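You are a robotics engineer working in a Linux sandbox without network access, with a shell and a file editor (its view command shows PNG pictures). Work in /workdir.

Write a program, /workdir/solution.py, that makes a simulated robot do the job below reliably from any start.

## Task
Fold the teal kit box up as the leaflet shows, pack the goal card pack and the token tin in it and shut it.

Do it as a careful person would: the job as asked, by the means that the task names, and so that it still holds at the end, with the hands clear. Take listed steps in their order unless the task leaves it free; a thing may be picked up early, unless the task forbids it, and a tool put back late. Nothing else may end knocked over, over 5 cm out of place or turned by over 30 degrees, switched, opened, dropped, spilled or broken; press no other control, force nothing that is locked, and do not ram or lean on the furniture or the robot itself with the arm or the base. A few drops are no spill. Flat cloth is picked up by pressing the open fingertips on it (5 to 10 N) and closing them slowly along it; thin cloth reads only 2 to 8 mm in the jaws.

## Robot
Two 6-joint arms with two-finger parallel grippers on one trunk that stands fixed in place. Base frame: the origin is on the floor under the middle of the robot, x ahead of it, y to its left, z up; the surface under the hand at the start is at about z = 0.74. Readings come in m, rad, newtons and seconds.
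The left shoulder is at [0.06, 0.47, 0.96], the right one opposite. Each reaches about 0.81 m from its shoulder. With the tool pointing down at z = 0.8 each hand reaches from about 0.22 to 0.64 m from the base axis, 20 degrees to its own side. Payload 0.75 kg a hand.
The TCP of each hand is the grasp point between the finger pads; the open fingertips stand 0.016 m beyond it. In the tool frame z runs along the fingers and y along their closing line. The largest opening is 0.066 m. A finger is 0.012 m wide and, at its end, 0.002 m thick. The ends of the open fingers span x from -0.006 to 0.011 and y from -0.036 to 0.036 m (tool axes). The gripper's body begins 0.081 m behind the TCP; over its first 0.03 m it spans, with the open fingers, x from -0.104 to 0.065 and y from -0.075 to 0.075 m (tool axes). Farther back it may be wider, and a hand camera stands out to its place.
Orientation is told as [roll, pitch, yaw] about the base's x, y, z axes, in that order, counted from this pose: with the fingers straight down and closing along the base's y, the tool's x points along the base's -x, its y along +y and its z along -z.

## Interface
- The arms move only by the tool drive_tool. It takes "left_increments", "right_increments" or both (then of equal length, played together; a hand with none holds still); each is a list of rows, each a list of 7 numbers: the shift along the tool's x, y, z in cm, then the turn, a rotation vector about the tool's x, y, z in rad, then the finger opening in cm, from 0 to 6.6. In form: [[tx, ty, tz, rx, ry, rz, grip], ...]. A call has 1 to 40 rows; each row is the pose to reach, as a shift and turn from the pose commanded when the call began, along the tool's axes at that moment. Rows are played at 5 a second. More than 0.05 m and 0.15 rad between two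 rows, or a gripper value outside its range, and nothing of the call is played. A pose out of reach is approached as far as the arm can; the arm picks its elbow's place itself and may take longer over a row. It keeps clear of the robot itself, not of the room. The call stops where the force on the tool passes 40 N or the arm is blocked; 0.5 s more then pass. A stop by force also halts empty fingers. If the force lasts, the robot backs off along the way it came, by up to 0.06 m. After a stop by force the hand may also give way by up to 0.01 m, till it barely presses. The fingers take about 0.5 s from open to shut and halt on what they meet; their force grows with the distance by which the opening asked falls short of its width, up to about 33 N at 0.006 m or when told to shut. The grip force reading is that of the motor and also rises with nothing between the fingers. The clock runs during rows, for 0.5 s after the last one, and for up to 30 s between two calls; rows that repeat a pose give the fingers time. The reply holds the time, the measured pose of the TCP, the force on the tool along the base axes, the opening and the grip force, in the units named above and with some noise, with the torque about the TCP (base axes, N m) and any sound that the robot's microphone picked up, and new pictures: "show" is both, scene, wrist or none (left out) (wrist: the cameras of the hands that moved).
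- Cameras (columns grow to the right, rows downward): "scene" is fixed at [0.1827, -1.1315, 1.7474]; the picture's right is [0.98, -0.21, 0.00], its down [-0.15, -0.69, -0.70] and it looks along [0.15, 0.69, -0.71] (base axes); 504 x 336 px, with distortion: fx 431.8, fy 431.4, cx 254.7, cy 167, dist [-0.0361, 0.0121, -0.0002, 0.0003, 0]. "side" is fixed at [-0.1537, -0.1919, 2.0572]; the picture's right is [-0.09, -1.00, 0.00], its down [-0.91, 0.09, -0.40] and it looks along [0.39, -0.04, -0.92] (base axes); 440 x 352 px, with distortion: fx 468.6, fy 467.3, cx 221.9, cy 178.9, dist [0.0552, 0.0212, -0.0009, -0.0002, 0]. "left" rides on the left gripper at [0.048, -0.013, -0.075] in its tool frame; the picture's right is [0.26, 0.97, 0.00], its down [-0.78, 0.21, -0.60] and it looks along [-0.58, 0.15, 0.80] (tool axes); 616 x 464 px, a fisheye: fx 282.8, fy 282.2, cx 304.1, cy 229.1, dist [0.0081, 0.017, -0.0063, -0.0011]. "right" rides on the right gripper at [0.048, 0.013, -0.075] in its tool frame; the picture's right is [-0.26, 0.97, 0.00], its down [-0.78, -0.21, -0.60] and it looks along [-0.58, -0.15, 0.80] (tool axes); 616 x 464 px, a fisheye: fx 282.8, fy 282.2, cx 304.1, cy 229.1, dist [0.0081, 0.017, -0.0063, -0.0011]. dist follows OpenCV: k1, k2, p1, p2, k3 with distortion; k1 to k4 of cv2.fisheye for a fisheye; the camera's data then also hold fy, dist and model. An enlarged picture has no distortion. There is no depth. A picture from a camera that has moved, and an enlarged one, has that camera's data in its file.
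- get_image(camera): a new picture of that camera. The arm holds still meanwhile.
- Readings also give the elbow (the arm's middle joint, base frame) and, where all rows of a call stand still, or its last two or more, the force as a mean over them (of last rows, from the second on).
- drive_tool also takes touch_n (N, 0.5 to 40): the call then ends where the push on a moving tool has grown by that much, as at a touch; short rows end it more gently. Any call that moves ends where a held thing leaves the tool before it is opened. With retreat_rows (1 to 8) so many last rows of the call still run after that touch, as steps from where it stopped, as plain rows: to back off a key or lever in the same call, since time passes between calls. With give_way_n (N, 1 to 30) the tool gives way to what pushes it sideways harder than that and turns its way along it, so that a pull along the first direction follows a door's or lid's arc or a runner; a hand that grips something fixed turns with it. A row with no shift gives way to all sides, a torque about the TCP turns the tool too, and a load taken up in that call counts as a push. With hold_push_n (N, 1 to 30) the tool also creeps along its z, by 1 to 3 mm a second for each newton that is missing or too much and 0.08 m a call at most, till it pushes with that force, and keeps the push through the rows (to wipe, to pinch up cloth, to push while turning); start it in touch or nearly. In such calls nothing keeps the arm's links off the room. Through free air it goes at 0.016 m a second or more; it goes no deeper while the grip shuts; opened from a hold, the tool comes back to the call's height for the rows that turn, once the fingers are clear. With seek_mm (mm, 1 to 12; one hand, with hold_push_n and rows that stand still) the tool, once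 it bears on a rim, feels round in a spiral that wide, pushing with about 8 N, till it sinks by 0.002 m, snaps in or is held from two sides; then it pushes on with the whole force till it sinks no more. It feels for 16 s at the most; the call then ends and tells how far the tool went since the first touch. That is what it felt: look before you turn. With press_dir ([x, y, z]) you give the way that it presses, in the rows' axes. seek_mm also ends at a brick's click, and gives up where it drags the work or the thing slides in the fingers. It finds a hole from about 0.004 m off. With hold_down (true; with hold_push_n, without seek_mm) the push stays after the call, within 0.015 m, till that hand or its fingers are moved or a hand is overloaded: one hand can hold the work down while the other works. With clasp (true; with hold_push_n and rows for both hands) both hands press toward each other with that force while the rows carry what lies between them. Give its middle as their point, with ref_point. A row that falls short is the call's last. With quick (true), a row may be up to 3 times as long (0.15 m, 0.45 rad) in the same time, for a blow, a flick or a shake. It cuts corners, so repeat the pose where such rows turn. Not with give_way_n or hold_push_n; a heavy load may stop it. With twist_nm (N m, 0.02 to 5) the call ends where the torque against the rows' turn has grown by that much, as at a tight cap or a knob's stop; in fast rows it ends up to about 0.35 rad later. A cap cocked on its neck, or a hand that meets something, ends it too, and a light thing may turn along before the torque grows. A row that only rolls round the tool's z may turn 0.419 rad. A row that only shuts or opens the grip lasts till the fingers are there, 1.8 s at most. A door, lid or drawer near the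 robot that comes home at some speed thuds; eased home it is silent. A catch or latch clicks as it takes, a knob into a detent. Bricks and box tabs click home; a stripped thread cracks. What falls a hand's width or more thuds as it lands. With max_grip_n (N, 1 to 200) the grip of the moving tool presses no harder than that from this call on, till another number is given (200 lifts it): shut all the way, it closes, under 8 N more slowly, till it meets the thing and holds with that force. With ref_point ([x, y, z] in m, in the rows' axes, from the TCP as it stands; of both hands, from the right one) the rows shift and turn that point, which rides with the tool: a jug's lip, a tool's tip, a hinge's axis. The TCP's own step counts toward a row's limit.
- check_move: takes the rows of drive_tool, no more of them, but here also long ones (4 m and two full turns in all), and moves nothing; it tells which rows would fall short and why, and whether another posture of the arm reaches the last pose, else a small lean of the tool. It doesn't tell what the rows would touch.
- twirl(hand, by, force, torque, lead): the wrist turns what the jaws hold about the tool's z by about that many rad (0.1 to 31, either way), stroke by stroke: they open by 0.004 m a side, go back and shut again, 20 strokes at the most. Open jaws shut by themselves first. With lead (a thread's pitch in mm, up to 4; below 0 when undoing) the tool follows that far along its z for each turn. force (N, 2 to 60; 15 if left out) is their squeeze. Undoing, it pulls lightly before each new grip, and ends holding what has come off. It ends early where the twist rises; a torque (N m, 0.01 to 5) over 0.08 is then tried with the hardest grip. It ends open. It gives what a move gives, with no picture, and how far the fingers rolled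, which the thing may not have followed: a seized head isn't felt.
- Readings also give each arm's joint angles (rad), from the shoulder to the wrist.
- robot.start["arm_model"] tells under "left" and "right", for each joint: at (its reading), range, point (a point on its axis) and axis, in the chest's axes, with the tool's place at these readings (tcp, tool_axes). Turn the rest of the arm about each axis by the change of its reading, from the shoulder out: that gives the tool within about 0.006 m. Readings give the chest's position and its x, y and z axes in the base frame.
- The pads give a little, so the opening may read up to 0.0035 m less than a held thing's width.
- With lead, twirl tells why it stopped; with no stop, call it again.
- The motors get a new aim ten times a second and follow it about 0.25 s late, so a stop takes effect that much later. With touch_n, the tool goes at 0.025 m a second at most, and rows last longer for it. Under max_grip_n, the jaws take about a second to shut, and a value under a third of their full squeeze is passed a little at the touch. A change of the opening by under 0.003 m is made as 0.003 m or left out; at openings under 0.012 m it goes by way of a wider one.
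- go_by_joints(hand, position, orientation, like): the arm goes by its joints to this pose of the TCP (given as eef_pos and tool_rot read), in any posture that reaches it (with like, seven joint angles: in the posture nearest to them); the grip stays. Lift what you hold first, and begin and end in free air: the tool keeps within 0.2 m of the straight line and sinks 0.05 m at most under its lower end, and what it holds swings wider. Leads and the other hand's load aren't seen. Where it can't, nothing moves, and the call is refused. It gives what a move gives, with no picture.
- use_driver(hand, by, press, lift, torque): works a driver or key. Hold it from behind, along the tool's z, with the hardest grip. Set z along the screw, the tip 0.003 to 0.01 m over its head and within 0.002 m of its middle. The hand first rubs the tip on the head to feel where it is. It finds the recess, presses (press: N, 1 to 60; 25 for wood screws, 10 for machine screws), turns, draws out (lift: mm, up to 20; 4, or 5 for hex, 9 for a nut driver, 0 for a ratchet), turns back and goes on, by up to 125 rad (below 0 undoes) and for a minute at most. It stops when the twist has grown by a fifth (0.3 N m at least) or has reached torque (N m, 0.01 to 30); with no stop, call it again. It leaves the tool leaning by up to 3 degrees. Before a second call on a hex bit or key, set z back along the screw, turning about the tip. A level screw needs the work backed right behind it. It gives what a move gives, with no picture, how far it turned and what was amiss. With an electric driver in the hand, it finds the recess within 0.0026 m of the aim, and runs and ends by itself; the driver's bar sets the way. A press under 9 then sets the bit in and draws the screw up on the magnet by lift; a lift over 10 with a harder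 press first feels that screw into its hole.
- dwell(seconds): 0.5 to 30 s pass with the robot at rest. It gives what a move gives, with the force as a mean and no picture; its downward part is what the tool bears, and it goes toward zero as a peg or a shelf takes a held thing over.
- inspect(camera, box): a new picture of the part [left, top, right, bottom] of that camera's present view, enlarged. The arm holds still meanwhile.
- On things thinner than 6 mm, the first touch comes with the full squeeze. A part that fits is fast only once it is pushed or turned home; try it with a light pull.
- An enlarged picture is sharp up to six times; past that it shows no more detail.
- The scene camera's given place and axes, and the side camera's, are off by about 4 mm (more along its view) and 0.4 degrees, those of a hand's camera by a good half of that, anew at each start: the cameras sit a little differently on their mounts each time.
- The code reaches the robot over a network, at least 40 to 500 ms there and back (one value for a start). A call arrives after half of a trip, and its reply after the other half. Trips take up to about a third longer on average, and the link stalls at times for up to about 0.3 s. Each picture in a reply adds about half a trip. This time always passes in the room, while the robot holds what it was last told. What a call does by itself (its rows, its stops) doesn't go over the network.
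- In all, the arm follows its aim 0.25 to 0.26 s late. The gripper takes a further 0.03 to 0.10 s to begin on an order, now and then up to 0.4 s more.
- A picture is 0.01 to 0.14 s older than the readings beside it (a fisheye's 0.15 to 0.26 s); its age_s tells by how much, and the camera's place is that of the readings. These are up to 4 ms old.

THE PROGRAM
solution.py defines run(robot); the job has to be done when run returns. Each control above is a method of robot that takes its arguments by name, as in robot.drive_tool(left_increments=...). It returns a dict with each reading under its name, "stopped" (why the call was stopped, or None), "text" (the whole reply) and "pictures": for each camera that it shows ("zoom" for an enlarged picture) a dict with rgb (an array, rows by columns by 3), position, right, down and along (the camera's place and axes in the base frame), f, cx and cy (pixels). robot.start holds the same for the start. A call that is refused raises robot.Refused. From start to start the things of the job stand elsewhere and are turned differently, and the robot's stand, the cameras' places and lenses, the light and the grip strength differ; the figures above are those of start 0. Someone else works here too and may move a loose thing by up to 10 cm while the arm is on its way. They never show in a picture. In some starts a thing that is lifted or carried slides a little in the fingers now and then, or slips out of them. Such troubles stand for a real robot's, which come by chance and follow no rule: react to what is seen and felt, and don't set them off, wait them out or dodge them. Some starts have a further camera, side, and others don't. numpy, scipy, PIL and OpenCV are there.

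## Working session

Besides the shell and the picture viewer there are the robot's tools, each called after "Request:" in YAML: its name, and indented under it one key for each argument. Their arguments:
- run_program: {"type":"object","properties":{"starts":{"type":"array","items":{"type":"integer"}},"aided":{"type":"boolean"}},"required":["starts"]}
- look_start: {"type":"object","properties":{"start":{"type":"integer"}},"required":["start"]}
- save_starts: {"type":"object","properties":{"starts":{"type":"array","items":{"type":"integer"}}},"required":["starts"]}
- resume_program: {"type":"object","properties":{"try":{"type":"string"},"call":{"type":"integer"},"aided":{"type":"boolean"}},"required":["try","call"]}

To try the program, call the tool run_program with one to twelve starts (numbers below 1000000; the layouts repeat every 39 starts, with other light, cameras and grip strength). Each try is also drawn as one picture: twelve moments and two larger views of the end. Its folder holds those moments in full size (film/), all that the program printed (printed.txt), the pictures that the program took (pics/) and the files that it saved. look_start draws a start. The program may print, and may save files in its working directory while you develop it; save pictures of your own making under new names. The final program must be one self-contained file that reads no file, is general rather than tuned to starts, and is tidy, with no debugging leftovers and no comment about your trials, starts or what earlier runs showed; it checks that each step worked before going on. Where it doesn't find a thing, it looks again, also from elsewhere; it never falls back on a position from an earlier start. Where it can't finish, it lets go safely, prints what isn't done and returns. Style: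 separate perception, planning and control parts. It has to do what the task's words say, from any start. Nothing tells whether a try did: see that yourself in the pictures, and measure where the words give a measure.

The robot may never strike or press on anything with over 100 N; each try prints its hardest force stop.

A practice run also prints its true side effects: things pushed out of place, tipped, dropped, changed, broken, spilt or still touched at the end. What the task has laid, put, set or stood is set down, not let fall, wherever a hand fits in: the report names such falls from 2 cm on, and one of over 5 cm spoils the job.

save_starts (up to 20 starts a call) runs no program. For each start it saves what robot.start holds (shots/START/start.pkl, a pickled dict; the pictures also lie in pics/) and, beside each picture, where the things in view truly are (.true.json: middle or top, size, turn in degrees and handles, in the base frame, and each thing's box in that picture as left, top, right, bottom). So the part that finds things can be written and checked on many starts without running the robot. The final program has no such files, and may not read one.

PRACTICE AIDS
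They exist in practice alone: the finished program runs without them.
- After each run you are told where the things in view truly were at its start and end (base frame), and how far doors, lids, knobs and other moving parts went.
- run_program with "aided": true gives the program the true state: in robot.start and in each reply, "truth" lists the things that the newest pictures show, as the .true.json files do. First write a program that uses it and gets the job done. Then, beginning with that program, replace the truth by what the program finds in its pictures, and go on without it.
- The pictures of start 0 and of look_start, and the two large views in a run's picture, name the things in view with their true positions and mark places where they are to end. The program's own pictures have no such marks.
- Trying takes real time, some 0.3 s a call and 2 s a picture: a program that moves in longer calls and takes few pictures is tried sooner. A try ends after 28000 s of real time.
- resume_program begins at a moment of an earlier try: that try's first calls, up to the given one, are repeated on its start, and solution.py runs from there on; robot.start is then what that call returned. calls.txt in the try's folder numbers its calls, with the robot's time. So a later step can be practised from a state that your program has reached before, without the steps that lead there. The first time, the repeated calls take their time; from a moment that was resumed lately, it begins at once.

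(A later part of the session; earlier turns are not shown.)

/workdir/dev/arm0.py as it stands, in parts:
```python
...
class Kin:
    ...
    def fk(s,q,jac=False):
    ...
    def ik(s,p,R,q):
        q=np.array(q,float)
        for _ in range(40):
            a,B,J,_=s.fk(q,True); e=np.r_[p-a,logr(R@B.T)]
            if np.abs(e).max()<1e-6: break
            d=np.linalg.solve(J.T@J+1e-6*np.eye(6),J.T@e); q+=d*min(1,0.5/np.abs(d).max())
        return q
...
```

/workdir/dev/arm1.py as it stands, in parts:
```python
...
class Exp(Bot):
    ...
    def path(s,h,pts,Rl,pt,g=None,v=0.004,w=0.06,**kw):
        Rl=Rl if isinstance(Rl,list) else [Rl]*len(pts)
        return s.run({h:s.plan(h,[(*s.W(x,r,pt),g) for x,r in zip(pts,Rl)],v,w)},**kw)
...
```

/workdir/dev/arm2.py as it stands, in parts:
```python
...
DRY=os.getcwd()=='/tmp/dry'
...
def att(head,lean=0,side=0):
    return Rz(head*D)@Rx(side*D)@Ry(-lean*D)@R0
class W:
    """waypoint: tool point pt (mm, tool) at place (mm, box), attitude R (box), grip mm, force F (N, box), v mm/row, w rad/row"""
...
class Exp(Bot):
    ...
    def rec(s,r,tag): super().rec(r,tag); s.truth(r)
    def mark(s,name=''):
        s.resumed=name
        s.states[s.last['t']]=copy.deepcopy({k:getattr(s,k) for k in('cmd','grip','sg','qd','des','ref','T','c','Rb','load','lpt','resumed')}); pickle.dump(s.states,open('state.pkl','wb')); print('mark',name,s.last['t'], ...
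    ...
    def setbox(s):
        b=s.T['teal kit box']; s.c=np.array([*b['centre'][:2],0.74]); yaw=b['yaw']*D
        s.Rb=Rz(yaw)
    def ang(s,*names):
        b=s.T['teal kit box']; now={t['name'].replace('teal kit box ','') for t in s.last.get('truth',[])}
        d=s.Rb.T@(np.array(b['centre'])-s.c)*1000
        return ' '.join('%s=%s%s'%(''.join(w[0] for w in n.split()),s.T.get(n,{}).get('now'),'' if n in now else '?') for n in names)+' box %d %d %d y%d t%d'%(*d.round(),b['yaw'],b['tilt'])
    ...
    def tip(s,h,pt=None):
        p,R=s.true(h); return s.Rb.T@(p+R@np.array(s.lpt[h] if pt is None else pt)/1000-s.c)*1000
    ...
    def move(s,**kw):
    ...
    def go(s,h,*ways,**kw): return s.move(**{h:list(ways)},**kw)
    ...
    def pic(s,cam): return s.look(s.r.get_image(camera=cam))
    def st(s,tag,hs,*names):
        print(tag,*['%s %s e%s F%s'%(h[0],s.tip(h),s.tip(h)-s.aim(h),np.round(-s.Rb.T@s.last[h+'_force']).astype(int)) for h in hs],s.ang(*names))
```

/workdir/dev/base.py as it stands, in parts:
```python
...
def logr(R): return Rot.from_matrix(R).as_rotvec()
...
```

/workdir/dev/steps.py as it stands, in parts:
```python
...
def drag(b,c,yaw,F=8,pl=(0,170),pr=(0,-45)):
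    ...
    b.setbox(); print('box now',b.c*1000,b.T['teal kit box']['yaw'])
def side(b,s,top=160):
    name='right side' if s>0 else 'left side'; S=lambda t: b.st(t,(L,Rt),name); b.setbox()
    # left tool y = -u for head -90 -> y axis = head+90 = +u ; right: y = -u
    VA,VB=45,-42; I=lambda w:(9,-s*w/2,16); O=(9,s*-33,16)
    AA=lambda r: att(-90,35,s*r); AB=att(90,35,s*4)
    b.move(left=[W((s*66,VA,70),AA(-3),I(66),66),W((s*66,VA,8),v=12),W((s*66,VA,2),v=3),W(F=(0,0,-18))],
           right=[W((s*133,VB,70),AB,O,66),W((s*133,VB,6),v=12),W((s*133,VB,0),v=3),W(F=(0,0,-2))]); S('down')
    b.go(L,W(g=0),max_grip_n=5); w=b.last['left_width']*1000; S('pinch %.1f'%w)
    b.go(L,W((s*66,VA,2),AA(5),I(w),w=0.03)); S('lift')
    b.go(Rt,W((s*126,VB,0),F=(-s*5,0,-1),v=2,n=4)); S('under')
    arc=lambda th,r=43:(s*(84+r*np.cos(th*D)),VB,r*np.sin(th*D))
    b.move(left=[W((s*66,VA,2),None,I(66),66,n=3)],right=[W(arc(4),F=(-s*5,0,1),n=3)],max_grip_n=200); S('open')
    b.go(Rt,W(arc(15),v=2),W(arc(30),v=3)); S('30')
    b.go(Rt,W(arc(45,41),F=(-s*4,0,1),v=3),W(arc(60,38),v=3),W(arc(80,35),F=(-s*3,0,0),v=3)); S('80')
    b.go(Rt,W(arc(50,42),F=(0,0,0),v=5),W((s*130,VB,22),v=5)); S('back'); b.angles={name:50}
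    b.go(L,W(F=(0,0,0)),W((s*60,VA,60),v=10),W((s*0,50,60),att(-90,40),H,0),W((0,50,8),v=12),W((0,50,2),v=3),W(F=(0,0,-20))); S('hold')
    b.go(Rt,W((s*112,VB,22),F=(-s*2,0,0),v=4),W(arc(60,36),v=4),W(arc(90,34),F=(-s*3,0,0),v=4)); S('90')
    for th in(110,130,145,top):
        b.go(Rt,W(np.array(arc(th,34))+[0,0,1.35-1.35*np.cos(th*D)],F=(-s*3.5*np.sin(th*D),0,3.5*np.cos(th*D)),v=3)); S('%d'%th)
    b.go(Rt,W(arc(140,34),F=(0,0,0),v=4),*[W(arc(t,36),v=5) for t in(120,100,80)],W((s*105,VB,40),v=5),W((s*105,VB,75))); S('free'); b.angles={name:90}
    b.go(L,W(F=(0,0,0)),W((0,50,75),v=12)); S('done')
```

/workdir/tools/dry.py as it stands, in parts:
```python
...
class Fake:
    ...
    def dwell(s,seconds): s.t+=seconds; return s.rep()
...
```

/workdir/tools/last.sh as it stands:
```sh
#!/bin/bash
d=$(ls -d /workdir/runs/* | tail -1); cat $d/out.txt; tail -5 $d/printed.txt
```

```bash
cd /workdir && tail -6 runs/012_start0/out.txt | cut -c1-150; cut -c1-150 runs/015_start0/out.txt | head -14;  cut -c1-150 runs/016_start0/out.txt | head -22
```

```text
free in [62.4  2.5 36.7] out [128.    2.8  43.7] w 0.066 0.0 F [-0.5, 0.1, -3.1] rs=0.0 box [0.339, -0.107, 0.742] -3.0 0
--- 28 12 0
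press in [64.7 -2.2  0.7] out [130.7  -1.8  -2.2] w 0.066 0.0 F [-2.2, -1.5, 29.9] rs=0.0 box [0.339, -0.107, 0.741] -3.0 0
grip in [64.2 -1.8  0.6] out [126.   -1.1  -1.5] w 0.0618 9.4 F [3.4, 4.6, 15.1] rs=0.5 box [0.339, -0.107, 0.741] -3.0 0
roll -18 in [65.  -1.9  1.3] out [109.2  -3.7  13.8] w 0.046 0.0 F [3.3, 3.6, 15.6] rs=0.0 box [0.338, -0.107, 0.741] -3.0 0
free in [63.1  4.1 33. ] out [125.8   4.2  53.6] w 0.066 0.0 F [4.4, 4.7, -5.2] rs=0.0 box [0.338, -0.108, 0.742] -3.0 0
touch l [41.2 46.7  0.7] e[ 1.2  1.7 -1.3] F[ -2   5 -24] r [129.  -34.3  -1.5] e[ 2.  -4.3 -1.5] F[-7 -4  2] rs=0.0 box 0 1 1 y-3 t0
push l [39.7 47.   1. ] e[-0.3  2.  -1. ] F[ 18  -8 -34] r [122.2 -35.8  -1.2] e[-4.8 -5.8 -1.2] F[-25   0   3] rs=0.3 box -3 4 1 y-6 t0
th 3 l [39.7 47.   1. ] e[-0.3  2.  -1. ] F[ 18  -9 -33] r [120.8 -36.5   0.9] e[-6.2 -6.5 -1.4] F[-22   2   5] rs=3.7 box -3 4 1 y-6 t0
th 8 l [39.3 47.1  1. ] e[-0.7  2.1 -1. ] F[ 17  -9 -33] r [120.8 -36.8   4.1] e[-6.  -6.8 -1.9] F[-20   5   5] rs=7.6 box -3 4 1 y-6 t0
th 15 l [39.3 47.2  0.9] e[-0.7  2.2 -1.1] F[ 17  -7 -31] r [120.1 -37.2   9.3] e[-5.8 -7.2 -1.9] F[-20   4   6] rs=15.1 box -3 4 1 y-6 t0
th 25 l [42.1 47.1  0.6] e[ 2.1  2.1 -1.4] F[ 12  -2 -29] r [80.5 -6.8 15.1] e[-43.   23.2  -3.1] F[-8 -5  5] rs=4.1 box -1 4 1 y-6 t0
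th 35 l [41.8 47.1  0.5] e[ 1.8  2.1 -1.5] F[ 12  -3 -27] r [79.3 -9.7 18. ] e[-40.7  20.3  -6.7] F[-8 -5  7] rs=4.1 box -1 4 1 y-6 t0
th 50 l [42.5 47.6  0.6] e[ 2.5  2.6 -1.4] F[  9   0 -26] r [ 79.6 -12.3  29.7] e[-33.1  17.7  -3.3] F[-6 -6  4] rs=4.1 box -1 4 1 y-6 t0
th 65 l [42.5 47.1  1.2] e[ 2.5  2.1 -0.8] F[  9  -1 -25] r [ 77.3 -14.7  36.4] e[-26.1  15.3  -2.6] F[-7 -5  5] rs=4.1 box -1 4 1 y-6 t0
mark up 27.7 wall 27
over l [42.3 46.9  1.5] e[ 2.3  1.9 -0.5] F[  9  -2 -25] r [ 69.5 -21.7  30.8] e[-15.5   8.3  -2.2] F[-7 -5  3] rs=4.1 box -1 4 1 y-6 t0
over l [41.8 47.5  0.1] e[ 1.8  2.5 -1.9] F[  9  -1 -27] r [ 62.5 -24.1  30.7] e[-12.5   5.9  -1.3] F[-7 -4  3] rs=4.1 box -1 4 1 y-6 t0
over l [41.8 47.5  0.1] e[ 1.8  2.5 -1.9] F[ 10  -3 -27] r [ 51.6 -25.8  27.3] e[-13.4   4.2  -2.7] F[-6 -4  4] rs=4.1 box -1 4 1 y-6 t0
over l [42.2 47.   0.8] e[ 2.2  2.  -1.2] F[  9  -2 -25] r [ 45.2 -25.7  24.1] e[-12.8   4.3  -0.9] F[-6 -3  3] rs=4.1 box -1 4 1 y-6 t0
resume 48.2 48.2
touch l [40.6 45.5  0.4] e[ 1.6  2.4 -1.6] F[  0   2 -24] r [130.8 -24.1  -1.2] e[ 3.8 -4.1 -1.2] F[-7 -5  3] rs=4.1 box 0 0 1 y-6 t0
push l [40.6 45.5  0.4] e[ 1.6  2.4 -1.6] F[ 10  -2 -29] r [126.1 -22.5   1.1] e[-0.9 -2.5  1.1] F[-15  -1   3] rs=7.2 box 0 0 1 y-6 t0
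th 5 l [40.6 45.5  0.4] e[ 1.6  2.4 -1.6] F[ 10  -4 -29] r [125.3 -22.3   6.1] e[-1.5 -2.3  2.3] F[-16   1   5] rs=13.7 box 0 0 1 y-6 t0
th 10 l [40.6 45.5  0.4] e[ 1.6  2.4 -1.6] F[ 10  -2 -30] r [124.4 -22.5   8.9] e[-1.9 -2.5  1.4] F[-17  -1   5] rs=18.2 box 0 0 1 y-6 t0
th 15 l [40.6 45.5  0.4] e[ 1.6  2.4 -1.6] F[ 10  -2 -29] r [123.5 -22.6  12.4] e[-2.  -2.6  1.2] F[-15  -2   6] rs=22.5 box 0 0 1 y-6 t0
th 20 l [40.6 45.5  0.4] e[ 1.6  2.4 -1.6] F[  9  -2 -29] r [121.5 -22.6  16. ] e[-2.9 -2.6  1.3] F[-16  -2   5] rs=28.2 box 0 0 1 y-6 t0
th 25 l [40.6 45.5  0.4] e[ 1.6  2.4 -1.6] F[ 10  -2 -28] r [119.8 -22.1  20.1] e[-3.2 -2.1  1.9] F[-14   0   5] rs=33.8 box 0 0 1 y-6 t0
th 30 l [40.6 45.5  0.4] e[ 1.6  2.4 -1.6] F[  9  -1 -28] r [111.7 -16.3  23.8] e[-9.5  3.7  2.3] F[-12  -1   4] rs=48.5 box 0 0 1 y-6 t0
th 40 l [40.8 45.4  0.5] e[ 1.8  2.3 -1.5] F[  5   1 -30] r [ 98.8 -11.8  28.3] e[-18.1   8.2   0.7] F[-11  -4   5] rs=67.1 box 0 0 1 y-6 t0
th 50 l [40.7 45.7 -0. ] e[ 1.7  2.5 -2. ] F[  2   3 -29] r [ 94.7 -12.3  29.7] e[-16.9   7.7  -3.2] F[-10  -6   8] rs=73.9 box 0 0 1 y-6 t0
th 65 l [40.7 45.1  0.7] e[ 1.7  1.9 -1.3] F[  9  -6 -28] r [ 89.1 -13.3  37.6] e[-13.    6.7  -1.4] F[-10  -5   7] rs=84.4 box 0 0 1 y-6 t0
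mark up 64.0 wall 22
over l [40.6 45.3  0.5] e[ 1.6  2.1 -1.5] F[  9  -4 -29] r [ 74.9 -12.7  37.1] e[-10.1   7.3   4.1] F[-8 -4  0] rs=105.6 box 0 0 1 y-6 t0
over l [40.6 45.3  0.5] e[ 1.6  2.1 -1.5] F[ 10  -4 -29] r [ 64.5 -13.9  33.6] e[-10.5   6.1   1.6] F[-9 -5  2] rs=123.2 box 0 0 1 y-6 t0
over l [41.4 45.8  0.8] e[ 2.4  2.6 -1.2] F[ 10  -5 -30] r [ 60.2 -15.4  34.1] e[-4.8  4.6  4.1] F[-12  -7   3] rs=126.2 box 0 0 1 y-6 t0
over l [41.4 45.8  0.8] e[ 2.4  2.6 -1.2] F[ 11  -5 -29] r [ 60.6 -15.5  34.2] e[2.6 4.5 9.2] F[-13  -7   0] rs=126.7 box 0 0 1 y-6 t0
back l [41.  45.2  1.1] e[ 2.   2.1 -0.9] F[ -1   3 -26] r [105.  -19.6  44.3] e[-0.   0.4 -0.7] F[ 5  4 -1] rs=70.4 box 0 0 1 y-6 t0
free l [41.  45.2  1.1] e[ 2.   2.1 -0.9] F[ -1   2 -26] r [107.3 -20.2  90.7] e[ 2.3 -0.2  0.7] F[-1 -1  4] rs=70.4 box 0 0 1 y-6 t0
later l [40.4 45.6  0.5] e[ 1.4  2.4 -1.5] F[ -1   2 -26] r [108.1 -19.6  93.9] e[3.1 0.4 3.9] F[-2 -1  3] rs=70.4 box 0 0 1 y-6 t0
mark end 84.8 wall 46
```

```bash
cd /workdir && cp runs/020_start0/state.pkl dev/ && cat > solution.py <<'E'
import sys; sys.path.insert(0,'/workdir/dev')
from steps import *
def run(robot):
    sys.stdout=open('out.txt','w',buffering=1); b=Exp(robot); s=1; name='right side'
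    b.go(Rt,W((40,-130,110),att(90,30),H,66)); b.pic('scene')
    h=L; V=45; sg=1
    for lean,Fd,G,r0,Fu in((35,24,9,-5,0),(20,24,9,-5,0),(20,24,9,-3,0),(0,24,9,-4,0),(35,24,14,-4,0),(20,18,6,-5,0),(35,24,9,-3,0),(28,24,9,-7,0)):
        b.setbox(); X=9 if lean else 3; I=lambda w:(X,-s*sg*w/2,16); O=lambda w:(X,s*sg*w/2,16); A=lambda r:att(-90*sg,lean,s*sg*r)
        def S(t):
            w=b.last[h+'_width']*1000; print('  ',t,'in',b.tip(h,I(w)),'out',b.tip(h,O(w)),'w %.1f'%w,b.last[h+'_finger_force'],b.ang(name)); return w
        print(lean,Fd,G,r0)
        b.go(h,W((s*66,V,30),A(r0),I(66),66),W((s*66,V,8),v=12),W((s*66,V,2),v=3),W(F=(0,0,-Fd))); S('down')
        b.go(h,W(g=0),max_grip_n=G); w=S('pinch')
        b.go(h,W((s*66,V,2),A(4),I(w),w=0.03)); S('lift')
        b.rec(robot.dwell(seconds=1.5),'w'); S('wait')
        b.go(h,W((s*66,V,2),None,I(66),66,n=3),max_grip_n=200); b.go(h,W(F=(0,0,0)),W((s*66,V,30),v=10))
    b.mark('end')
E
python3 tools/dry.py 0 p1; grep CLEAR /tmp/dry/out.txt | head
```

```text
dry ok 50 calls 96 s
```

Request:
resume_program:
  try: "020_start0"
  call: 6
  aided: true

```text
start 0: the program ran to its end; ended at 145 s after 50 calls; force stops 0; side effects: none; picture: runs/021_start0/film.png
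truly, at the start (base frame, m): teal kit box middle [0.326, -0.105, 0.741], turned -3.0 degrees; goal card pack middle [0.554, -0.119, 0.749], turned -78.0 degrees; teal kit box inside top [0.326, -0.103, 0.743], turned -3.0 degrees; token tin middle [0.527, 0.025, 0.749], turned -111.0 degrees; teal kit box inner wall middle [0.319, -0.247, 0.741], turned to 0.0 degrees (shut 90.0, open 0.0); teal kit box wall top middle [0.32, -0.223, 0.741], turned to -0.0 degrees (shut 90.0, open 0.0); teal kit box front wall middle [0.321, -0.198, 0.741], turned to -0.0 degrees (shut 90.0, open 0.0); teal kit box right front ear middle [0.426, -0.206, 0.741], turned to -0.0 degrees (shut 90.0, open 0.0); teal kit box lid middle [0.336, 0.076, 0.741], turned to 0.0 degrees (shut 90.0, open 0.0); teal kit box back wall middle [0.331, -0.012, 0.741], turned to -0.0 degrees (shut 90.0, open 0.0); teal kit box left front ear middle [0.216, -0.194, 0.741], turned to -0.0 degrees (shut 90.0, open 0.0); teal kit box right lid wing middle [0.432, 0.074, 0.741], turned to 0.0 degrees (shut 90.0, open 0.0); box leaflet middle [0.529, -0.475, 0.873], turned -90.0 degrees; teal kit box right back ear middle [0.436, -0.018, 0.741], turned to 0.0 degrees (shut 90.0, open 0.0); teal kit box lid flap middle [0.34, 0.159, 0.741], turned to 0.0 degrees (shut 90.0, open 0.0); teal kit box left lid wing middle [0.241, 0.084, 0.741], turned to 0.0 degrees (shut 90.0, open 0.0)
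truly, at the end (base frame, m): teal kit box middle [0.372, 0.002, 0.742], turned 6.0 degrees; goal card pack middle [0.555, -0.119, 0.749], turned -77.0 degrees; teal kit box inside top [0.372, 0.004, 0.743], turned 6.0 degrees; token tin middle [0.529, 0.025, 0.749], turned -111.0 degrees; teal kit box right side middle [0.477, 0.014, 0.742], turned to 0.5 degrees (shut 90.0, open 0.0); teal kit box right back ear middle [0.466, 0.106, 0.742], turned to 0.3 degrees (shut 90.0, open 0.0); teal kit box back wall middle [0.362, 0.095, 0.742], turned to 0.0 degrees (shut 90.0, open 0.0); teal kit box inner wall middle [0.388, -0.139, 0.742], turned to -0.0 degrees (shut 90.0, open 0.0); teal kit box wall top middle [0.385, -0.115, 0.742], turned to -0.0 degrees (shut 90.0, open 0.0); teal kit box front wall middle [0.383, -0.09, 0.742], turned to 0.2 degrees (shut 90.0, open 0.0); teal kit box right front ear middle [0.488, -0.081, 0.742], turned to 0.2 degrees (shut 90.0, open 0.0); teal kit box right lid wing middle [0.447, 0.196, 0.742], turned to 0.0 degrees (shut 90.0, open 0.0); teal kit box left front ear middle [0.278, -0.104, 0.742], turned to 0.1 degrees (shut 90.0, open 0.0); teal kit box lid middle [0.352, 0.182, 0.742], turned to -0.1 degrees (shut 90.0, open 0.0); teal kit box left side middle [0.267, -0.01, 0.742], turned to 0.1 degrees (shut 90.0, open 0.0); teal kit box left back ear middle [0.257, 0.083, 0.742], turned to 0.0 degrees (shut 90.0, open 0.0)
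truly, parts that move: teal kit box inner wall turns from 90 (shut) to 0 (open) degrees: 0 at the start, 0 to 0 on the way, -0 at the end; teal kit box wall top turns from 90 (shut) to 0 (open) degrees: -0 at the start, -0 to -0 on the way, -0 at the end; teal kit box front wall turns from 90 (shut) to 0 (open) degrees: -0 at the start, -0 to 0.3 on the way, 0.2 at the end; teal kit box right front ear turns from 90 (shut) to 0 (open) degrees: -0 at the start, -0 to 0.2 on the way, 0.2 at the end; teal kit box lid turns from 90 (shut) to 0 (open) degrees: 0 at the start, -0.1 to 0 on the way, -0.1 at the end; teal kit box back wall turns from 90 (shut) to 0 (open) degrees: -0 at the start, -0 to 0.1 on the way, 0 at the end; teal kit box left front ear turns from 90 (shut) to 0 (open) degrees: -0 at the start, -0 to 0.1 on the way, 0.1 at the end; teal kit box right lid wing turns from 90 (shut) to 0 (open) degrees: 0 at the start, 0 to 0 on the way, 0 at the end
```

```bash
cd /workdir && tools/last.sh | cut -c1-140
```

```text
resume 15.1 15.1
35 24 9 -5
   down in [69.1 49.2  1.7] out [135.   45.8   0.1] w 66.0 1.1 rs=0.0 box 0 0 1 y0 t0
   pinch in [69.5 49.1  1.2] out [127.2  44.9   0.1] w 57.9 9.4 rs=0.0 box 0 0 1 y0 t0
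   lift in [70.5 51.3  2.1] out [109.7  47.4   7.4] w 39.8 0.5 rs=1.1 box -1 2 1 y0 t0
   wait in [77.3 49.4  1.4] out [90.9 47.7  3.2] w 13.9 2.6 rs=1.1 box 6 1 1 y0 t0
20 24 9 -5
   down in [68.4 47.9  1.2] out [134.3  44.6  -0.6] w 66.0 0.8 rs=1.1 box 0 0 1 y1 t0
   pinch in [68.2 47.9  0.8] out [128.4  44.1  -1. ] w 60.3 5.5 rs=1.1 box 0 0 1 y1 t0
   lift in [69.4 48.6  1.3] out [111.3  45.8   5.6] w 42.2 0.6 rs=0.6 box 2 1 1 y1 t0
   wait in [77.6 48.4  1.8] out [95.  46.9  3.7] w 17.6 1.4 rs=0.6 box 9 0 1 y1 t0
20 24 9 -3
   down in [68.3 46.7  1.3] out [134.3  44.    1.3] w 66.0 0.0 rs=0.6 box 0 0 1 y2 t0
   pinch in [67.9 46.2  1.2] out [127.   42.6   1.5] w 59.2 6.1 rs=0.6 box 0 0 1 y2 t0
   lift in [70.7 48.6  2. ] out [110.   45.9   6.3] w 39.6 0.2 rs=0.3 box 2 2 1 y2 t0
   wait in [78.5 48.5  1.4] out [93.3 47.3  2.9] w 15.0 1.9 rs=0.3 box 10 2 1 y2 t0
0 24 9 -4
   down in [65.8 48.4  0.8] out [131.7  46.2  -1.7] w 66.0 0.3 rs=0.3 box 0 0 1 y3 t0
   pinch in [67.  47.7  1.3] out [127.7  44.6  -0.9] w 60.9 8.8 rs=0.4 box 0 0 1 y3 t0
   lift in [70.7 46.2  1.3] out [110.2  45.1   4.4] w 39.6 1.9 rs=0.5 box 5 -1 1 y3 t0
   wait in [81.6 45.5  1.1] out [95.6 45.1  2.2] w 14.1 1.6 rs=0.5 box 14 -3 1 y3 t0
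35 24 14 -4
   down in [69.5 47.9  1.8] out [135.2  45.1   1.2] w 65.8 0.1 rs=0.5 box 0 0 1 y3 t0
   pinch in [69.6 47.7  1.2] out [127.4  44.2   0.9] w 57.9 12.5 rs=1.0 box 0 0 1 y3 t0
   lift in [71.4 50.   1.4] out [102.4  46.7   5.4] w 31.5 1.7 rs=1.1 box 1 2 1 y3 t0
   wait in [82.5 47.5  1.4] out [82.5 47.5  1.4] w 0.0 4.3 rs=1.1 box 10 -1 1 y3 t0
20 18 6 -5
   down in [68.4 47.8  1.3] out [132.8  44.8  -1. ] w 64.5 0.1 rs=1.1 box 0 0 1 y4 t0
   pinch in [69.8 47.4  1.4] out [128.4  44.7  -0.9] w 58.7 7.3 rs=1.1 box 1 0 1 y4 t0
   lift in [71.1 50.5  1. ] out [112.6  48.3   5.1] w 41.8 1.2 rs=1.2 box 3 3 1 y4 t0
   wait in [82.7 50.4  2.2] out [96.9 49.5  3.7] w 14.3 0.7 rs=1.2 box 11 2 1 y4 t0
35 24 9 -3
   down in [67.6 45.5  1.3] out [133.3  42.9   1.7] w 65.8 0.0 rs=1.2 box 0 0 1 y5 t0
   pinch in [68.  45.9  1.7] out [128.   42.5   2.4] w 60.1 6.6 rs=1.2 box 0 0 1 y5 t0
   lift in [69.3 49.3  1.3] out [102.2  45.6   5.7] w 33.4 2.0 rs=0.7 box 2 3 1 y5 t0
   wait in [79.8 46.9  2.3] out [84.3 46.3  3. ] w 4.6 2.1 rs=0.7 box 11 1 1 y5 t0
28 24 9 -7
   down in [70.9 50.9  1. ] out [136.7  45.5  -1.2] w 66.0 0.1 rs=0.7 box 0 0 1 y6 t0
   pinch in [72.5 50.2  0.9] out [130.1  45.5  -1.4] w 57.9 7.0 rs=0.7 box 3 0 1 y5 t0
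   lift in [74.1 53.4  1.5] out [109.6  50.2   5.9] w 35.9 1.0 rs=0.5 box 4 2 1 y6 t0
   wait in [81.5 51.8  1.8] out [92.2 50.6  3.1] w 10.8 2.1 rs=0.5 box 10 1 1 y6 t0
mark end 145.4 wall 141
```

```bash
cd /workdir && cat > solution.py <<'E'
import sys; sys.path.insert(0,'/workdir/dev')
from steps import *
def run(robot):
    sys.stdout=open('out.txt','w',buffering=1); b=Exp(robot); s=1; name='right side'
    b.go(Rt,W((40,-130,110),att(90,30),H,66)); b.pic('scene')
    for h,V,lean,Fd,G,r0 in((L,45,0,24,9,-4),(L,0,0,28,6,-4),(Rt,0,0,28,6,-4),(Rt,-40,25,24,9,-5)):
        sg=1 if h==L else -1
        if h==Rt: b.go(L,W((20,150,110),att(-90,30),H,66))
        b.setbox(); X=9 if lean else 3; I=lambda w:(X,-s*sg*w/2,16); O=lambda w:(X,s*sg*w/2,16); A=lambda r:att(-90*sg,lean,s*sg*r)
        def S(t):
            w=b.last[h+'_width']*1000; print('  ',t,'in',b.tip(h,I(w)),'out',b.tip(h,O(w)),'w %.1f'%w,b.last[h+'_finger_force'],b.ang(name)); return w
        print(h,V,lean,Fd,G,r0)
        b.go(h,W((s*66,V,30),A(r0),I(66),66),W((s*66,V,8),v=12),W((s*66,V,2),v=3),W(F=(0,0,-Fd)))
        b.go(h,W(g=0),max_grip_n=G); w=S('pinch')
        for r in(-3,-1.5,0,1.5,3):
            b.go(h,W((s*66,V,2),A(r),I(w),w=0.03))
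            if S('lift %.1f'%r)<w-3: break
        b.go(h,W((s*66,V,2),None,I(66),66,n=3),max_grip_n=200); b.go(h,W(F=(0,0,0)),W((s*66,V,30),v=10))
    b.mark('pinches'); b.setbox(); S=lambda t: b.st(t,(L,Rt),name)
    VA,VB=45,-35; I=lambda w:(9,-s*w/2,16); O=(9,s*-33,16); AA=lambda r: att(-90,35,s*r)
    arc=lambda th,r=43:(s*(84+r*np.cos(th*D)),VB,r*np.sin(th*D))
    b.move(left=[W((s*66,VA,60),AA(-5),I(66),66),W((s*66,VA,8),v=12),W((s*66,VA,2),v=3),W(F=(0,0,-22))],
           right=[W((s*135,VB,40),att(90,35,s*4),O,66),W((s*135,VB,6),v=12),W((s*135,VB,0),v=3),W(F=(0,0,-4))]); S('down')
    b.go(Rt,W((s*127,VB,0),v=2)); b.move(left=[W(F=(s*2.5,0,-22),n=3)],right=[W(F=(-s*6,0,-4),n=3)]); S('push')
    b.go(Rt,W(arc(3),F=(-s*6,0,0),v=2),W(arc(8),v=2)); S('lift')
    b.go(L,W(g=0),max_grip_n=9); w=b.last['left_width']*1000; S('pinch %.1f'%w)
    b.move(left=[W((s*66,VA,2),None,I(w),F=(0,0,-22))],right=[W(F=(0,0,0)),W((s*133,VB,6),v=3),W((s*133,VB,0),att(90,35,s*12),v=3),W((s*127,VB,0),F=(0,0,-2),v=3)]); S('again')
    b.move(left=[W(F=(s*2,0,-22),n=2)],right=[W(F=(-s*4,0,-1),n=2)]); S('push')
    b.move(left=[W((s*66,VA,2),None,I(66),66,n=3)],right=[W(arc(4),F=(-s*4,0,1),n=3)],max_grip_n=200); S('open')
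    b.go(Rt,W(arc(15),v=2),W(arc(30),v=3)); S('30')
    b.go(Rt,W(arc(45,41),F=(-s*4,0,1),v=3),W(arc(60,38),v=3),W(arc(80,35),F=(-s*3,0,0),v=3)); S('80')
    b.mark('end')
E
python3 tools/dry.py 0 p1; grep CLEAR /tmp/dry/out.txt | head
```

```text
   CLEAR 27.899999999999995 {'hands': 9}Traceback (most recent call last):
  File "/workdir/tools/dry.py", line 40, in <module>
    runpy.run_path('/workdir/solution.py')['run'](f); print('dry ok',f.n,'calls',round(f.t),'s',file=out)
    ~~~~~~~~~~~~~~~~~~~~~~~~~~~~~~~~~~~~~~~~~~~~~^^^
  File "/workdir/solution.py", line 13, in run
    b.go(h,W((s*66,V,30),A(r0),I(66),66),W((s*66,V,8),v=12),W((s*66,V,2),v=3),W(F=(0,0,-Fd)))
    ~~~~^^^^^^^^^^^^^^^^^^^^^^^^^^^^^^^^^^^^^^^^^^^^^^^^^^^^^^^^^^^^^^^^^^^^^^^^^^^^^^^^^^^^^
  File "/workdir/dev/arm2.py", line 89, in go
    def go(s,h,*ways,**kw): return s.move(**{h:list(ways)},**kw)
                                   ~~~~~~^^^^^^^^^^^^^^^^^^^^^^^
  File "/workdir/dev/arm2.py", line 66, in move
    assert np.linalg.norm(K.fk(q+s.cal[h])[0]-p)<1e-3 and q[2]>0.1 and (q>K.rng[:,0]+.03).all() and (q<K.rng[:,1]-.03).all(),('reach',h,p*1000,q/D)
           ^^^^^^^^^^^^^^^^^^^^^^^^^^^^^^^^^^^^^^^^^^^^^^^^^^^^^^^^^^^^^^^^^^^^^^^^^^^^^^^^^^^^^^^^^^^^^^^^^^^^^^^^^^^^^^^^^
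AssertionError: ('reach', 'left', array([435.5,   1. , 785. ]), array([ 50.6,  73.4,  17.3,   2.2,  90.3, -38.7]))
```

```bash
cd /workdir && sed -i 's/((L,45,0,24,9,-4),(L,0,0,28,6,-4),(Rt,0,0,28,6,-4),(Rt,-40,25,24,9,-5))/((L,45,12,26,7,-5),(Rt,-30,0,28,6,-4),(Rt,-40,25,24,9,-5))/; s/b.go(Rt,W((40,-130,110)/b.go(Rt,W((40,-160,110)/; s/W((20,150,110)/W((20,180,110)/' solution.py && python3 tools/dry.py 0 p1; grep CLEAR /tmp/dry/out.txt | head; python3 -c "
import pickle,numpy as np
st=pickle.load(open('shots/0/start.pkl','rb')); print(np.round(np.degrees(st['arm_model']['left']['range'])))"
```

```text
dry ok 41 calls 72 s
[[-175.  175.]
 [-104.   70.]
 [   0.    0.]
 [   2.  178.]
 [-175.  175.]
 [-105.  126.]
 [-175.  175.]]
```

Request:
resume_program:
  try: "020_start0"
  call: 6
  aided: true

```text
start 0: the program ran to its end; ended at 94 s after 37 calls; force stops 0; side effects: kit box is still touched; picture: runs/022_start0/film.png
truly, at the start (base frame, m): teal kit box middle [0.326, -0.105, 0.741], turned -3.0 degrees; goal card pack middle [0.554, -0.119, 0.749], turned -78.0 degrees; teal kit box inside top [0.326, -0.103, 0.743], turned -3.0 degrees; token tin middle [0.527, 0.025, 0.749], turned -111.0 degrees; teal kit box inner wall middle [0.319, -0.247, 0.741], turned to 0.0 degrees (shut 90.0, open 0.0); teal kit box wall top middle [0.32, -0.223, 0.741], turned to -0.0 degrees (shut 90.0, open 0.0); teal kit box front wall middle [0.321, -0.198, 0.741], turned to -0.0 degrees (shut 90.0, open 0.0); teal kit box right front ear middle [0.426, -0.206, 0.741], turned to -0.0 degrees (shut 90.0, open 0.0); teal kit box lid middle [0.336, 0.076, 0.741], turned to 0.0 degrees (shut 90.0, open 0.0); teal kit box back wall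 middle [0.331, -0.012, 0.741], turned to -0.0 degrees (shut 90.0, open 0.0); teal kit box left front ear middle [0.216, -0.194, 0.741], turned to -0.0 degrees (shut 90.0, open 0.0); teal kit box right lid wing middle [0.432, 0.074, 0.741], turned to 0.0 degrees (shut 90.0, open 0.0); box leaflet middle [0.529, -0.475, 0.873], turned -90.0 degrees; teal kit box right back ear middle [0.436, -0.018, 0.741], turned to 0.0 degrees (shut 90.0, open 0.0); teal kit box lid flap middle [0.34, 0.159, 0.741], turned to 0.0 degrees (shut 90.0, open 0.0); teal kit box left lid wing middle [0.241, 0.084, 0.741], turned to 0.0 degrees (shut 90.0, open 0.0)
truly, at the end (base frame, m): teal kit box middle [0.335, -0.005, 0.741], turned -3.0 degrees; goal card pack middle [0.554, -0.119, 0.749], turned -78.0 degrees; teal kit box inside top [0.335, -0.003, 0.743], turned -3.0 degrees; token tin middle [0.527, 0.025, 0.749], turned -111.0 degrees; teal kit box right back ear middle [0.445, 0.081, 0.748], turned to 0.4 degrees (shut 90.0, open 0.0); teal kit box right side middle [0.439, -0.011, 0.748], turned to 16.9 degrees (shut 90.0, open 0.0); teal kit box right front ear middle [0.434, -0.106, 0.748], turned to 0.0 degrees (shut 90.0, open 0.0); teal kit box front wall middle [0.329, -0.098, 0.742], turned to 0.0 degrees (shut 90.0, open 0.0); teal kit box back wall middle [0.341, 0.088, 0.742], turned to 0.0 degrees (shut 90.0, open 0.0); teal kit box wall top middle [0.328, -0.123, 0.742], turned to -0.0 degrees (shut 90.0, open 0.0); teal kit box inner wall middle [0.326, -0.147, 0.742], turned to -0.0 degrees (shut 90.0, open 0.0); teal kit box right lid wing middle [0.442, 0.173, 0.742], turned to 0.0 degrees (shut 90.0, open 0.0); teal kit box lid middle [0.346, 0.176,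 0.742], turned to -0.0 degrees (shut 90.0, open 0.0); teal kit box left side middle [0.229, 0.002, 0.742], turned to 0.0 degrees (shut 90.0, open 0.0); teal kit box left front ear middle [0.224, -0.093, 0.742], turned to 0.0 degrees (shut 90.0, open 0.0); teal kit box left back ear middle [0.235, 0.094, 0.742], turned to 0.0 degrees (shut 90.0, open 0.0)
truly, parts that move: teal kit box inner wall turns from 90 (shut) to 0 (open) degrees: 0 at the start, 0 to 0 on the way, -0 at the end; teal kit box wall top turns from 90 (shut) to 0 (open) degrees: -0 at the start, -0 to -0 on the way, -0 at the end; teal kit box front wall turns from 90 (shut) to 0 (open) degrees: -0 at the start, -0 to 0.1 on the way, 0 at the end; teal kit box right front ear turns from 90 (shut) to 0 (open) degrees: -0 at the start, -0 to -0 on the way, 0 at the end; teal kit box lid turns from 90 (shut) to 0 (open) degrees: 0 at the start, 0 to 0 on the way, -0 at the end; teal kit box back wall turns from 90 (shut) to 0 (open) degrees: -0 at the start, -0 to 0.1 on the way, 0 at the end; teal kit box left front ear turns from 90 (shut) to 0 (open) degrees: -0 at the start, -0 to -0 on the way, 0 at the end; teal kit box right lid wing turns from 90 (shut) to 0 (open) degrees: 0 at the start, 0 to 0 on the way, 0 at the end
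```

```bash
cd /workdir && tools/last.sh | cut -c1-160
```

```text
resume 15.1 15.1
left 45 12 26 7 -5
   pinch in [66.1 51.4  0.4] out [128.   49.2  -2.2] w 62.0 5.0 rs=0.1 box 1 0 1 y0 t0
   lift -3.0 in [67.4 52.1  1. ] out [127.8  49.1   0.9] w 60.5 6.9 rs=0.2 box 1 1 1 y0 t0
   lift -1.5 in [68.7 51.3  1. ] out [121.2  48.4   1.9] w 52.6 3.1 rs=0.0 box 3 0 1 y0 t0
right -30 0 28 6 -4
   pinch in [ 66.6 -31.6   0.6] out [128.3 -29.3  -2.1] w 61.8 7.0 rs=0.0 box 1 0 1 y1 t0
   lift -3.0 in [ 67.2 -31.5   1.2] out [128.7 -29.1  -0.5] w 61.6 6.6 rs=1.4 box 1 0 1 y1 t0
   lift -1.5 in [ 66.9 -31.6   1. ] out [128.5 -29.3   1.1] w 61.6 6.0 rs=3.9 box 1 0 1 y1 t0
   lift 0.0 in [ 66.9 -31.4   1.1] out [128.4 -29.3   2.5] w 61.6 5.5 rs=5.3 box 1 0 1 y1 t0
   lift 1.5 in [ 66.7 -30.6   1.8] out [128.  -28.7   4.7] w 61.4 5.8 rs=7.2 box 1 0 1 y1 t0
   lift 3.0 in [ 66.9 -31.5   1. ] out [128.2 -30.2   4.9] w 61.4 5.4 rs=7.9 box 1 0 1 y1 t0
right -40 25 24 9 -5
   pinch in [ 69.9 -43.7   0.4] out [127.4 -40.7  -1.6] w 57.6 9.0 rs=0.1 box 0 0 1 y1 t0
   lift -3.0 in [ 69.1 -48.    0.6] out [124.7 -44.9   1.1] w 55.7 8.4 rs=1.7 box -2 -3 1 y0 t0
   lift -1.5 in [ 69.9 -48.1   1.1] out [125.5 -45.2   2.7] w 55.7 7.5 rs=3.3 box -2 -3 1 y0 t0
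   lift 0.0 in [ 69.5 -48.7   0.1] out [124.7 -45.7   2.8] w 55.4 7.6 rs=4.9 box -2 -3 1 y0 t0
   lift 1.5 in [ 70.3 -48.3   0.2] out [111.9 -45.4   2.8] w 41.8 1.2 rs=0.8 box -1 -4 1 y0 t0
mark pinches 69.4 wall 58
down l [67.  48.5  0.8] e[ 1.   3.5 -1.2] F[  1   2 -28] r [135.4 -34.6  -1.7] e[ 0.4  0.4 -1.7] F[ 5  4 -6] rs=0.8 box 0 0 1 y0 t0
push l [68.1 48.2  1.8] e[ 2.1  3.2 -0.2] F[  5  -1 -33] r [126.  -38.2  -0.8] e[-1.  -3.2 -0.8] F[-11  -3   4] rs=0.8 box -1 0 2 y-1 t0
lift l [67.6 48.7  1.3] e[ 1.6  3.7 -0.7] F[  4   0 -32] r [124.8 -38.6   2.6] e[-1.8 -3.6 -3.3] F[-14  -3   8] rs=6.1 box -1 1 1 y-1 t0
pinch 60.7 l [65.4 48.4  1.3] e[-0.6  3.4 -0.7] F[  8  -3 -34] r [125.8 -39.4   4.5] e[-0.8 -4.4 -1.5] F[-12  -1   7] rs=7.6 box -1 1 1 y-2 t0
again l [65.8 50.8  1.5] e[-0.2  5.8 -0.5] F[ -6   8 -16] r [127.8 -37.2  -1.2] e[ 0.8 -2.2 -1.2] F[-8 -5  4] rs=6.5 box -3 5 1 y-2 t0
push l [66.  51.3  1.2] e[-0.   6.3 -0.8] F[  2   5 -17] r [121.5 -33.8  -1.6] e[-5.5  1.2 -1.6] F[-10  -5   6] rs=6.5 box -3 5 1 y-3 t0
open l [66.  52.8  1.3] e[ 0.   7.8 -0.7] F[ 15  -8 -33] r [120.7 -33.5   1. ] e[-6.2  1.5 -2. ] F[-8 -3  8] rs=5.9 box -4 7 1 y-3 t0
30 l [66.4 52.5  1.3] e[ 0.4  7.5 -0.7] F[ 13  -7 -33] r [115.8 -34.2  18. ] e[-5.5  0.8 -3.5] F[-12  -6   9] rs=30.8 box -4 7 1 y-3 t0
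80 l [66.7 52.2  1.6] e[ 0.7  7.2 -0.4] F[ 10  -4 -32] r [ 77.2 -27.1  32.7] e[-12.9   7.9  -1.8] F[-8 -7  6] rs=16.9 box -4 7 1 y-3 t0
mark end 93.7 wall 88
```

```bash
cd /workdir && python3 - <<'E'
import re
s=open('dev/steps.py').read()
s=s[:s.index('def side(')]+'''def side(b,s,top=152,tilt=15):
    name='right side' if s>0 else 'left side'; S=lambda t: b.st(t,(L,Rt),name); b.setbox()
    VA,VB=45,-35; I=lambda w:(9,-s*w/2,16); O=(9,s*-33,16); AB=lambda t: att(90,35,s*t)
    arc=lambda th,r=43,k=1:(s*(84+r*np.cos(th*D)),VB,k*r*np.sin(th*D))
    b.move(left=[W((s*66,VA,70),att(-90,35,-s*5),I(66),66),W((s*66,VA,8),v=12),W((s*66,VA,2),v=3),W(F=(0,0,-20))],
           right=[W((s*135,VB,70),AB(4),O,66),W((s*135,VB,6),v=12),W((s*135,VB,0),v=3),W(F=(0,0,-4))]); S('down')
    b.move(left=[W(n=4),W(F=(s*2.5,0,-20),n=3)],right=[W((s*127,VB,0),v=2),W(F=(-s*6,0,-4),n=3)]); S('push')
    b.go(Rt,W(arc(3),F=(-s*6,0,0),v=1.5),W(arc(8),v=1.5)); S('lift')
    b.go(L,W(g=0),max_grip_n=9); w=b.last['left_width']*1000; S('pinch %.1f'%w)
    b.move(left=[W((s*66,VA,2),None,I(w),F=(0,0,-20))],right=[W(F=(0,0,0)),W((s*133,VB,6),v=3),W((s*133,VB,0),AB(tilt),v=3),W((s*127,VB,0),F=(0,0,-2),v=3)]); S('again')
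    b.move(left=[W(F=(s*2.5,0,-20),n=2)],right=[W(F=(-s*5,0,-1),n=2)]); S('push')
    b.move(left=[W((s*66,VA,2),None,I(66),66,n=3)],right=[W(arc(4),F=(-s*6,0,1),n=3)],max_grip_n=200); S('open')
    b.go(Rt,W(arc(15,43,.85),F=(-s*7,0,1),v=2),W(arc(30,43,.8),v=2)); S('30')
    b.go(Rt,W(arc(45,43,.75),F=(-s*6,0,1),v=2)); S('45')
    b.go(Rt,W(arc(60,40,.75),F=(-s*5,0,1),v=2),W(arc(75,36,.8),F=(-s*3.5,0,0),v=2)); S('75')
    b.move(left=[W(F=(0,0,-20),n=2)],right=[W(arc(60,40,.75),F=(0,0,0),v=4,n=3),W((s*130,VB,20),v=5)]); S('back'); b.angles={name:40}
    b.go(L,W(F=(0,0,0)),W((s*60,VA,50),v=10)); b.setbox()
    b.go(L,W((s*0,35,50),att(-90,35),H,0),W((0,35,8),v=12),W((0,35,2),v=3),W(F=(0,0,-20))); S('hold')
    b.move(left=[W(n=4),W(F=(s*2,0,-20),n=4)],right=[W((s*112,VB,20),F=(-s*2,0,0),v=4),W(arc(60,32),v=4),W(arc(90,32),F=(-s*3.5,0,0),v=4)]); S('90')
    for th in(115,135,top):
        b.move(left=[W(F=(s*2*np.sin(th*D),0,-20))],right=[W(np.array(arc(th,32))+[0,0,1.35-1.35*np.cos(th*D)],F=(-s*4*np.sin(th*D),0,4*np.cos(th*D)),v=3)]); S('%d'%th)
    b.move(left=[W(F=(0,0,-20))],right=[W(arc(140,34),F=(0,0,0),v=4),*[W(arc(t,34),v=5) for t in(120,100,80)],W((s*100,VB,36),v=5),W((s*100,VB,75))]); S('free'); b.angles={name:90}
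    b.go(L,W(F=(0,0,0)),W((0,35,75),v=12)); S('done')
'''
open('dev/steps.py','w').write(s)
E
cat > solution.py <<'E'
import sys; sys.path.insert(0,'/workdir/dev')
from steps import *
def run(robot):
    sys.stdout=open('out.txt','w',buffering=1); b=Exp(robot)
    b.pic('scene')
    side(b,1); b.mark('far')
    drag(b,(0.38,0.0),0); b.mark('p2')
    if DRY: b.T['teal kit box'].update(centre=[.38,0,.741],yaw=0)
    side(b,-1); b.mark('near')
E
python3 tools/dry.py 0 p1; grep CLEAR /tmp/dry/out.txt | head -20
```

```text
   CLEAR 72.3 {'r-plate': 12}Traceback (most recent call last):
  File "/workdir/tools/dry.py", line 40, in <module>
    runpy.run_path('/workdir/solution.py')['run'](f); print('dry ok',f.n,'calls',round(f.t),'s',file=out)
    ~~~~~~~~~~~~~~~~~~~~~~~~~~~~~~~~~~~~~~~~~~~~~^^^
  File "/workdir/solution.py", line 9, in run
    side(b,-1); b.mark('near')
    ~~~~^^^^^^
  File "/workdir/dev/steps.py", line 23, in side
    b.move(left=[W((s*66,VA,2),None,I(w),F=(0,0,-20))],right=[W(F=(0,0,0)),W((s*133,VB,6),v=3),W((s*133,VB,0),AB(tilt),v=3),W((s*127,VB,0),F=(0,0,-2),v=3)]); S('again')
    ~~~~~~^^^^^^^^^^^^^^^^^^^^^^^^^^^^^^^^^^^^^^^^^^^^^^^^^^^^^^^^^^^^^^^^^^^^^^^^^^^^^^^^^^^^^^^^^^^^^^^^^^^^^^^^^^^^^^^^^^^^^^^^^^^^^^^^^^^^^^^^^^^^^^^^^^
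  File "/workdir/dev/arm2.py", line 66, in move
    assert np.linalg.norm(K.fk(q+s.cal[h])[0]-p)<1e-3 and q[2]>0.1 and (q>K.rng[:,0]+.03).all() and (q<K.rng[:,1]-.03).all(),('reach',h,p*1000,q/D)
           ^^^^^^^^^^^^^^^^^^^^^^^^^^^^^^^^^^^^^^^^^^^^^^^^^^^^^^^^^^^^^^^^^^^^^^^^^^^^^^^^^^^^^^^^^^^^^^^^^^^^^^^^^^^^^^^^^
AssertionError: ('reach', 'right', array([274.1, -36.8, 766.2]), array([  62.7,   31.2,  118.5,  143.5,    6.4, -177. ]))
```

```bash
cd /workdir && cat > /tmp/q.py <<'E'
import sys; sys.path.insert(0,'/workdir/dev')
from arm2 import *
st=pickle.load(open('/workdir/shots/0/start.pkl','rb'))
K={h:Kin(st['arm_model'][h],np.array([0,0,.96])) for h in(L,Rt)}
def sol(h,tip,R,pt):
    k=K[h]; p=np.array(tip)/1000-R@np.array(pt)/1000; q=k.at.copy(); p0,Ra=k.fk(q); d=logr(Ra.T@R)
    for t in np.linspace(0,1,12): q=k.ik(p0+(p-p0)*t,Ra@rv(d*t),q)
    return q/D,np.linalg.norm(k.fk(q)[0]-p)*1000
for x,y in((253,-35),(253,15),(273,15),(273,65)):
  for lean,tilt in((35,4),(35,15),(25,4),(25,15),(15,15),(15,25)):
    print(x,y,lean,tilt,*sol(Rt,(x,y,740),att(90,lean,-tilt),(9,33,16)))
E
python3 /tmp/q.py
```

```text
253 -35 35 4 [  56.2   34.3  112.3   84.6   15.8 -114.9] 1.6975846443175876e-07
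253 -35 35 15 [  60.9   32.3  116.7  139.9    8.4 -172.3] 0.00014404496222476183
253 -35 25 4 [ 59.   34.8 105.7  31.   18.5 -59.7] 6.969867582660493e-06
253 -35 25 15 [ 63.8  32.6 110.4  -9.7   8.3 -20.3] 6.287607048890172e-05
253 -35 15 15 [ 66.3  34.8 102.5 -18.   23.9 -10.4] 3.5971518457190097e-07
253 -35 15 25 [ 71.   34.2 105.9 -47.9  24.   19.2] 4.367383790971309e-07
253 15 35 4 [ 60.   39.1 101.5  64.3  15.3 -90.8] 0.0001444205494172074
253 15 35 15 [  64.3   37.1  105.8   97.6    3.3 -127. ] 1.817669730567905e-05
253 15 25 4 [ 62.2  40.3  93.9  21.   23.2 -46.4] 1.4131315048680805e-06
253 15 25 15 [ 66.7  38.1  98.6 -11.   14.8 -16.8] 1.3660599840757975e-05
253 15 15 15 [ 68.8  41.1  89.5 -15.8  30.9 -11. ] 4.131593405479375e-07
253 15 15 25 [ 73.   40.3  93.  -39.2  29.9  11.1] 1.4988336447142364e-07
273 15 35 4 [ 57.7  40.3  98.7  60.3  17.3 -88.4] 9.038375481616979e-05
273 15 35 15 [  61.8   38.1  103.5   78.2    4.9 -109.6] 1.8442778463875413e-06
273 15 25 4 [ 60.   41.6  91.1  21.6  25.1 -48.7] 8.431800906436375e-07
273 15 25 15 [ 64.3  39.2  96.3  -6.1  15.8 -23.6] 1.7030833045769676e-05
273 15 15 15 [ 66.5  42.2  87.2 -14.   31.6 -14.8] 4.4984929562127374e-07
273 15 15 25 [ 70.6  41.1  91.2 -37.4  29.6   7.2] 1.6037304828502044e-07
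273 65 35 4 [ 60.9  46.   86.3  42.5  19.8 -67.3] 1.8690441752221245e-05
273 65 35 15 [ 64.7  43.7  91.2  21.8   8.2 -50.6] 1.1806874681278124e-06
273 65 25 4 [ 62.8  48.3  77.1  15.2  31.4 -39.5] 1.1278829313260404e-06
273 65 25 15 [ 66.9  45.7  82.6  -7.3  23.1 -20.5] 6.055304181695396e-06
273 65 15 15 [ 68.7  49.8  71.6 -12.6  39.8 -15. ] 9.931824888639178e-07
273 65 15 25 [ 72.5  48.5  75.9 -31.2  37.    1.3] 5.758610430806804e-07
```

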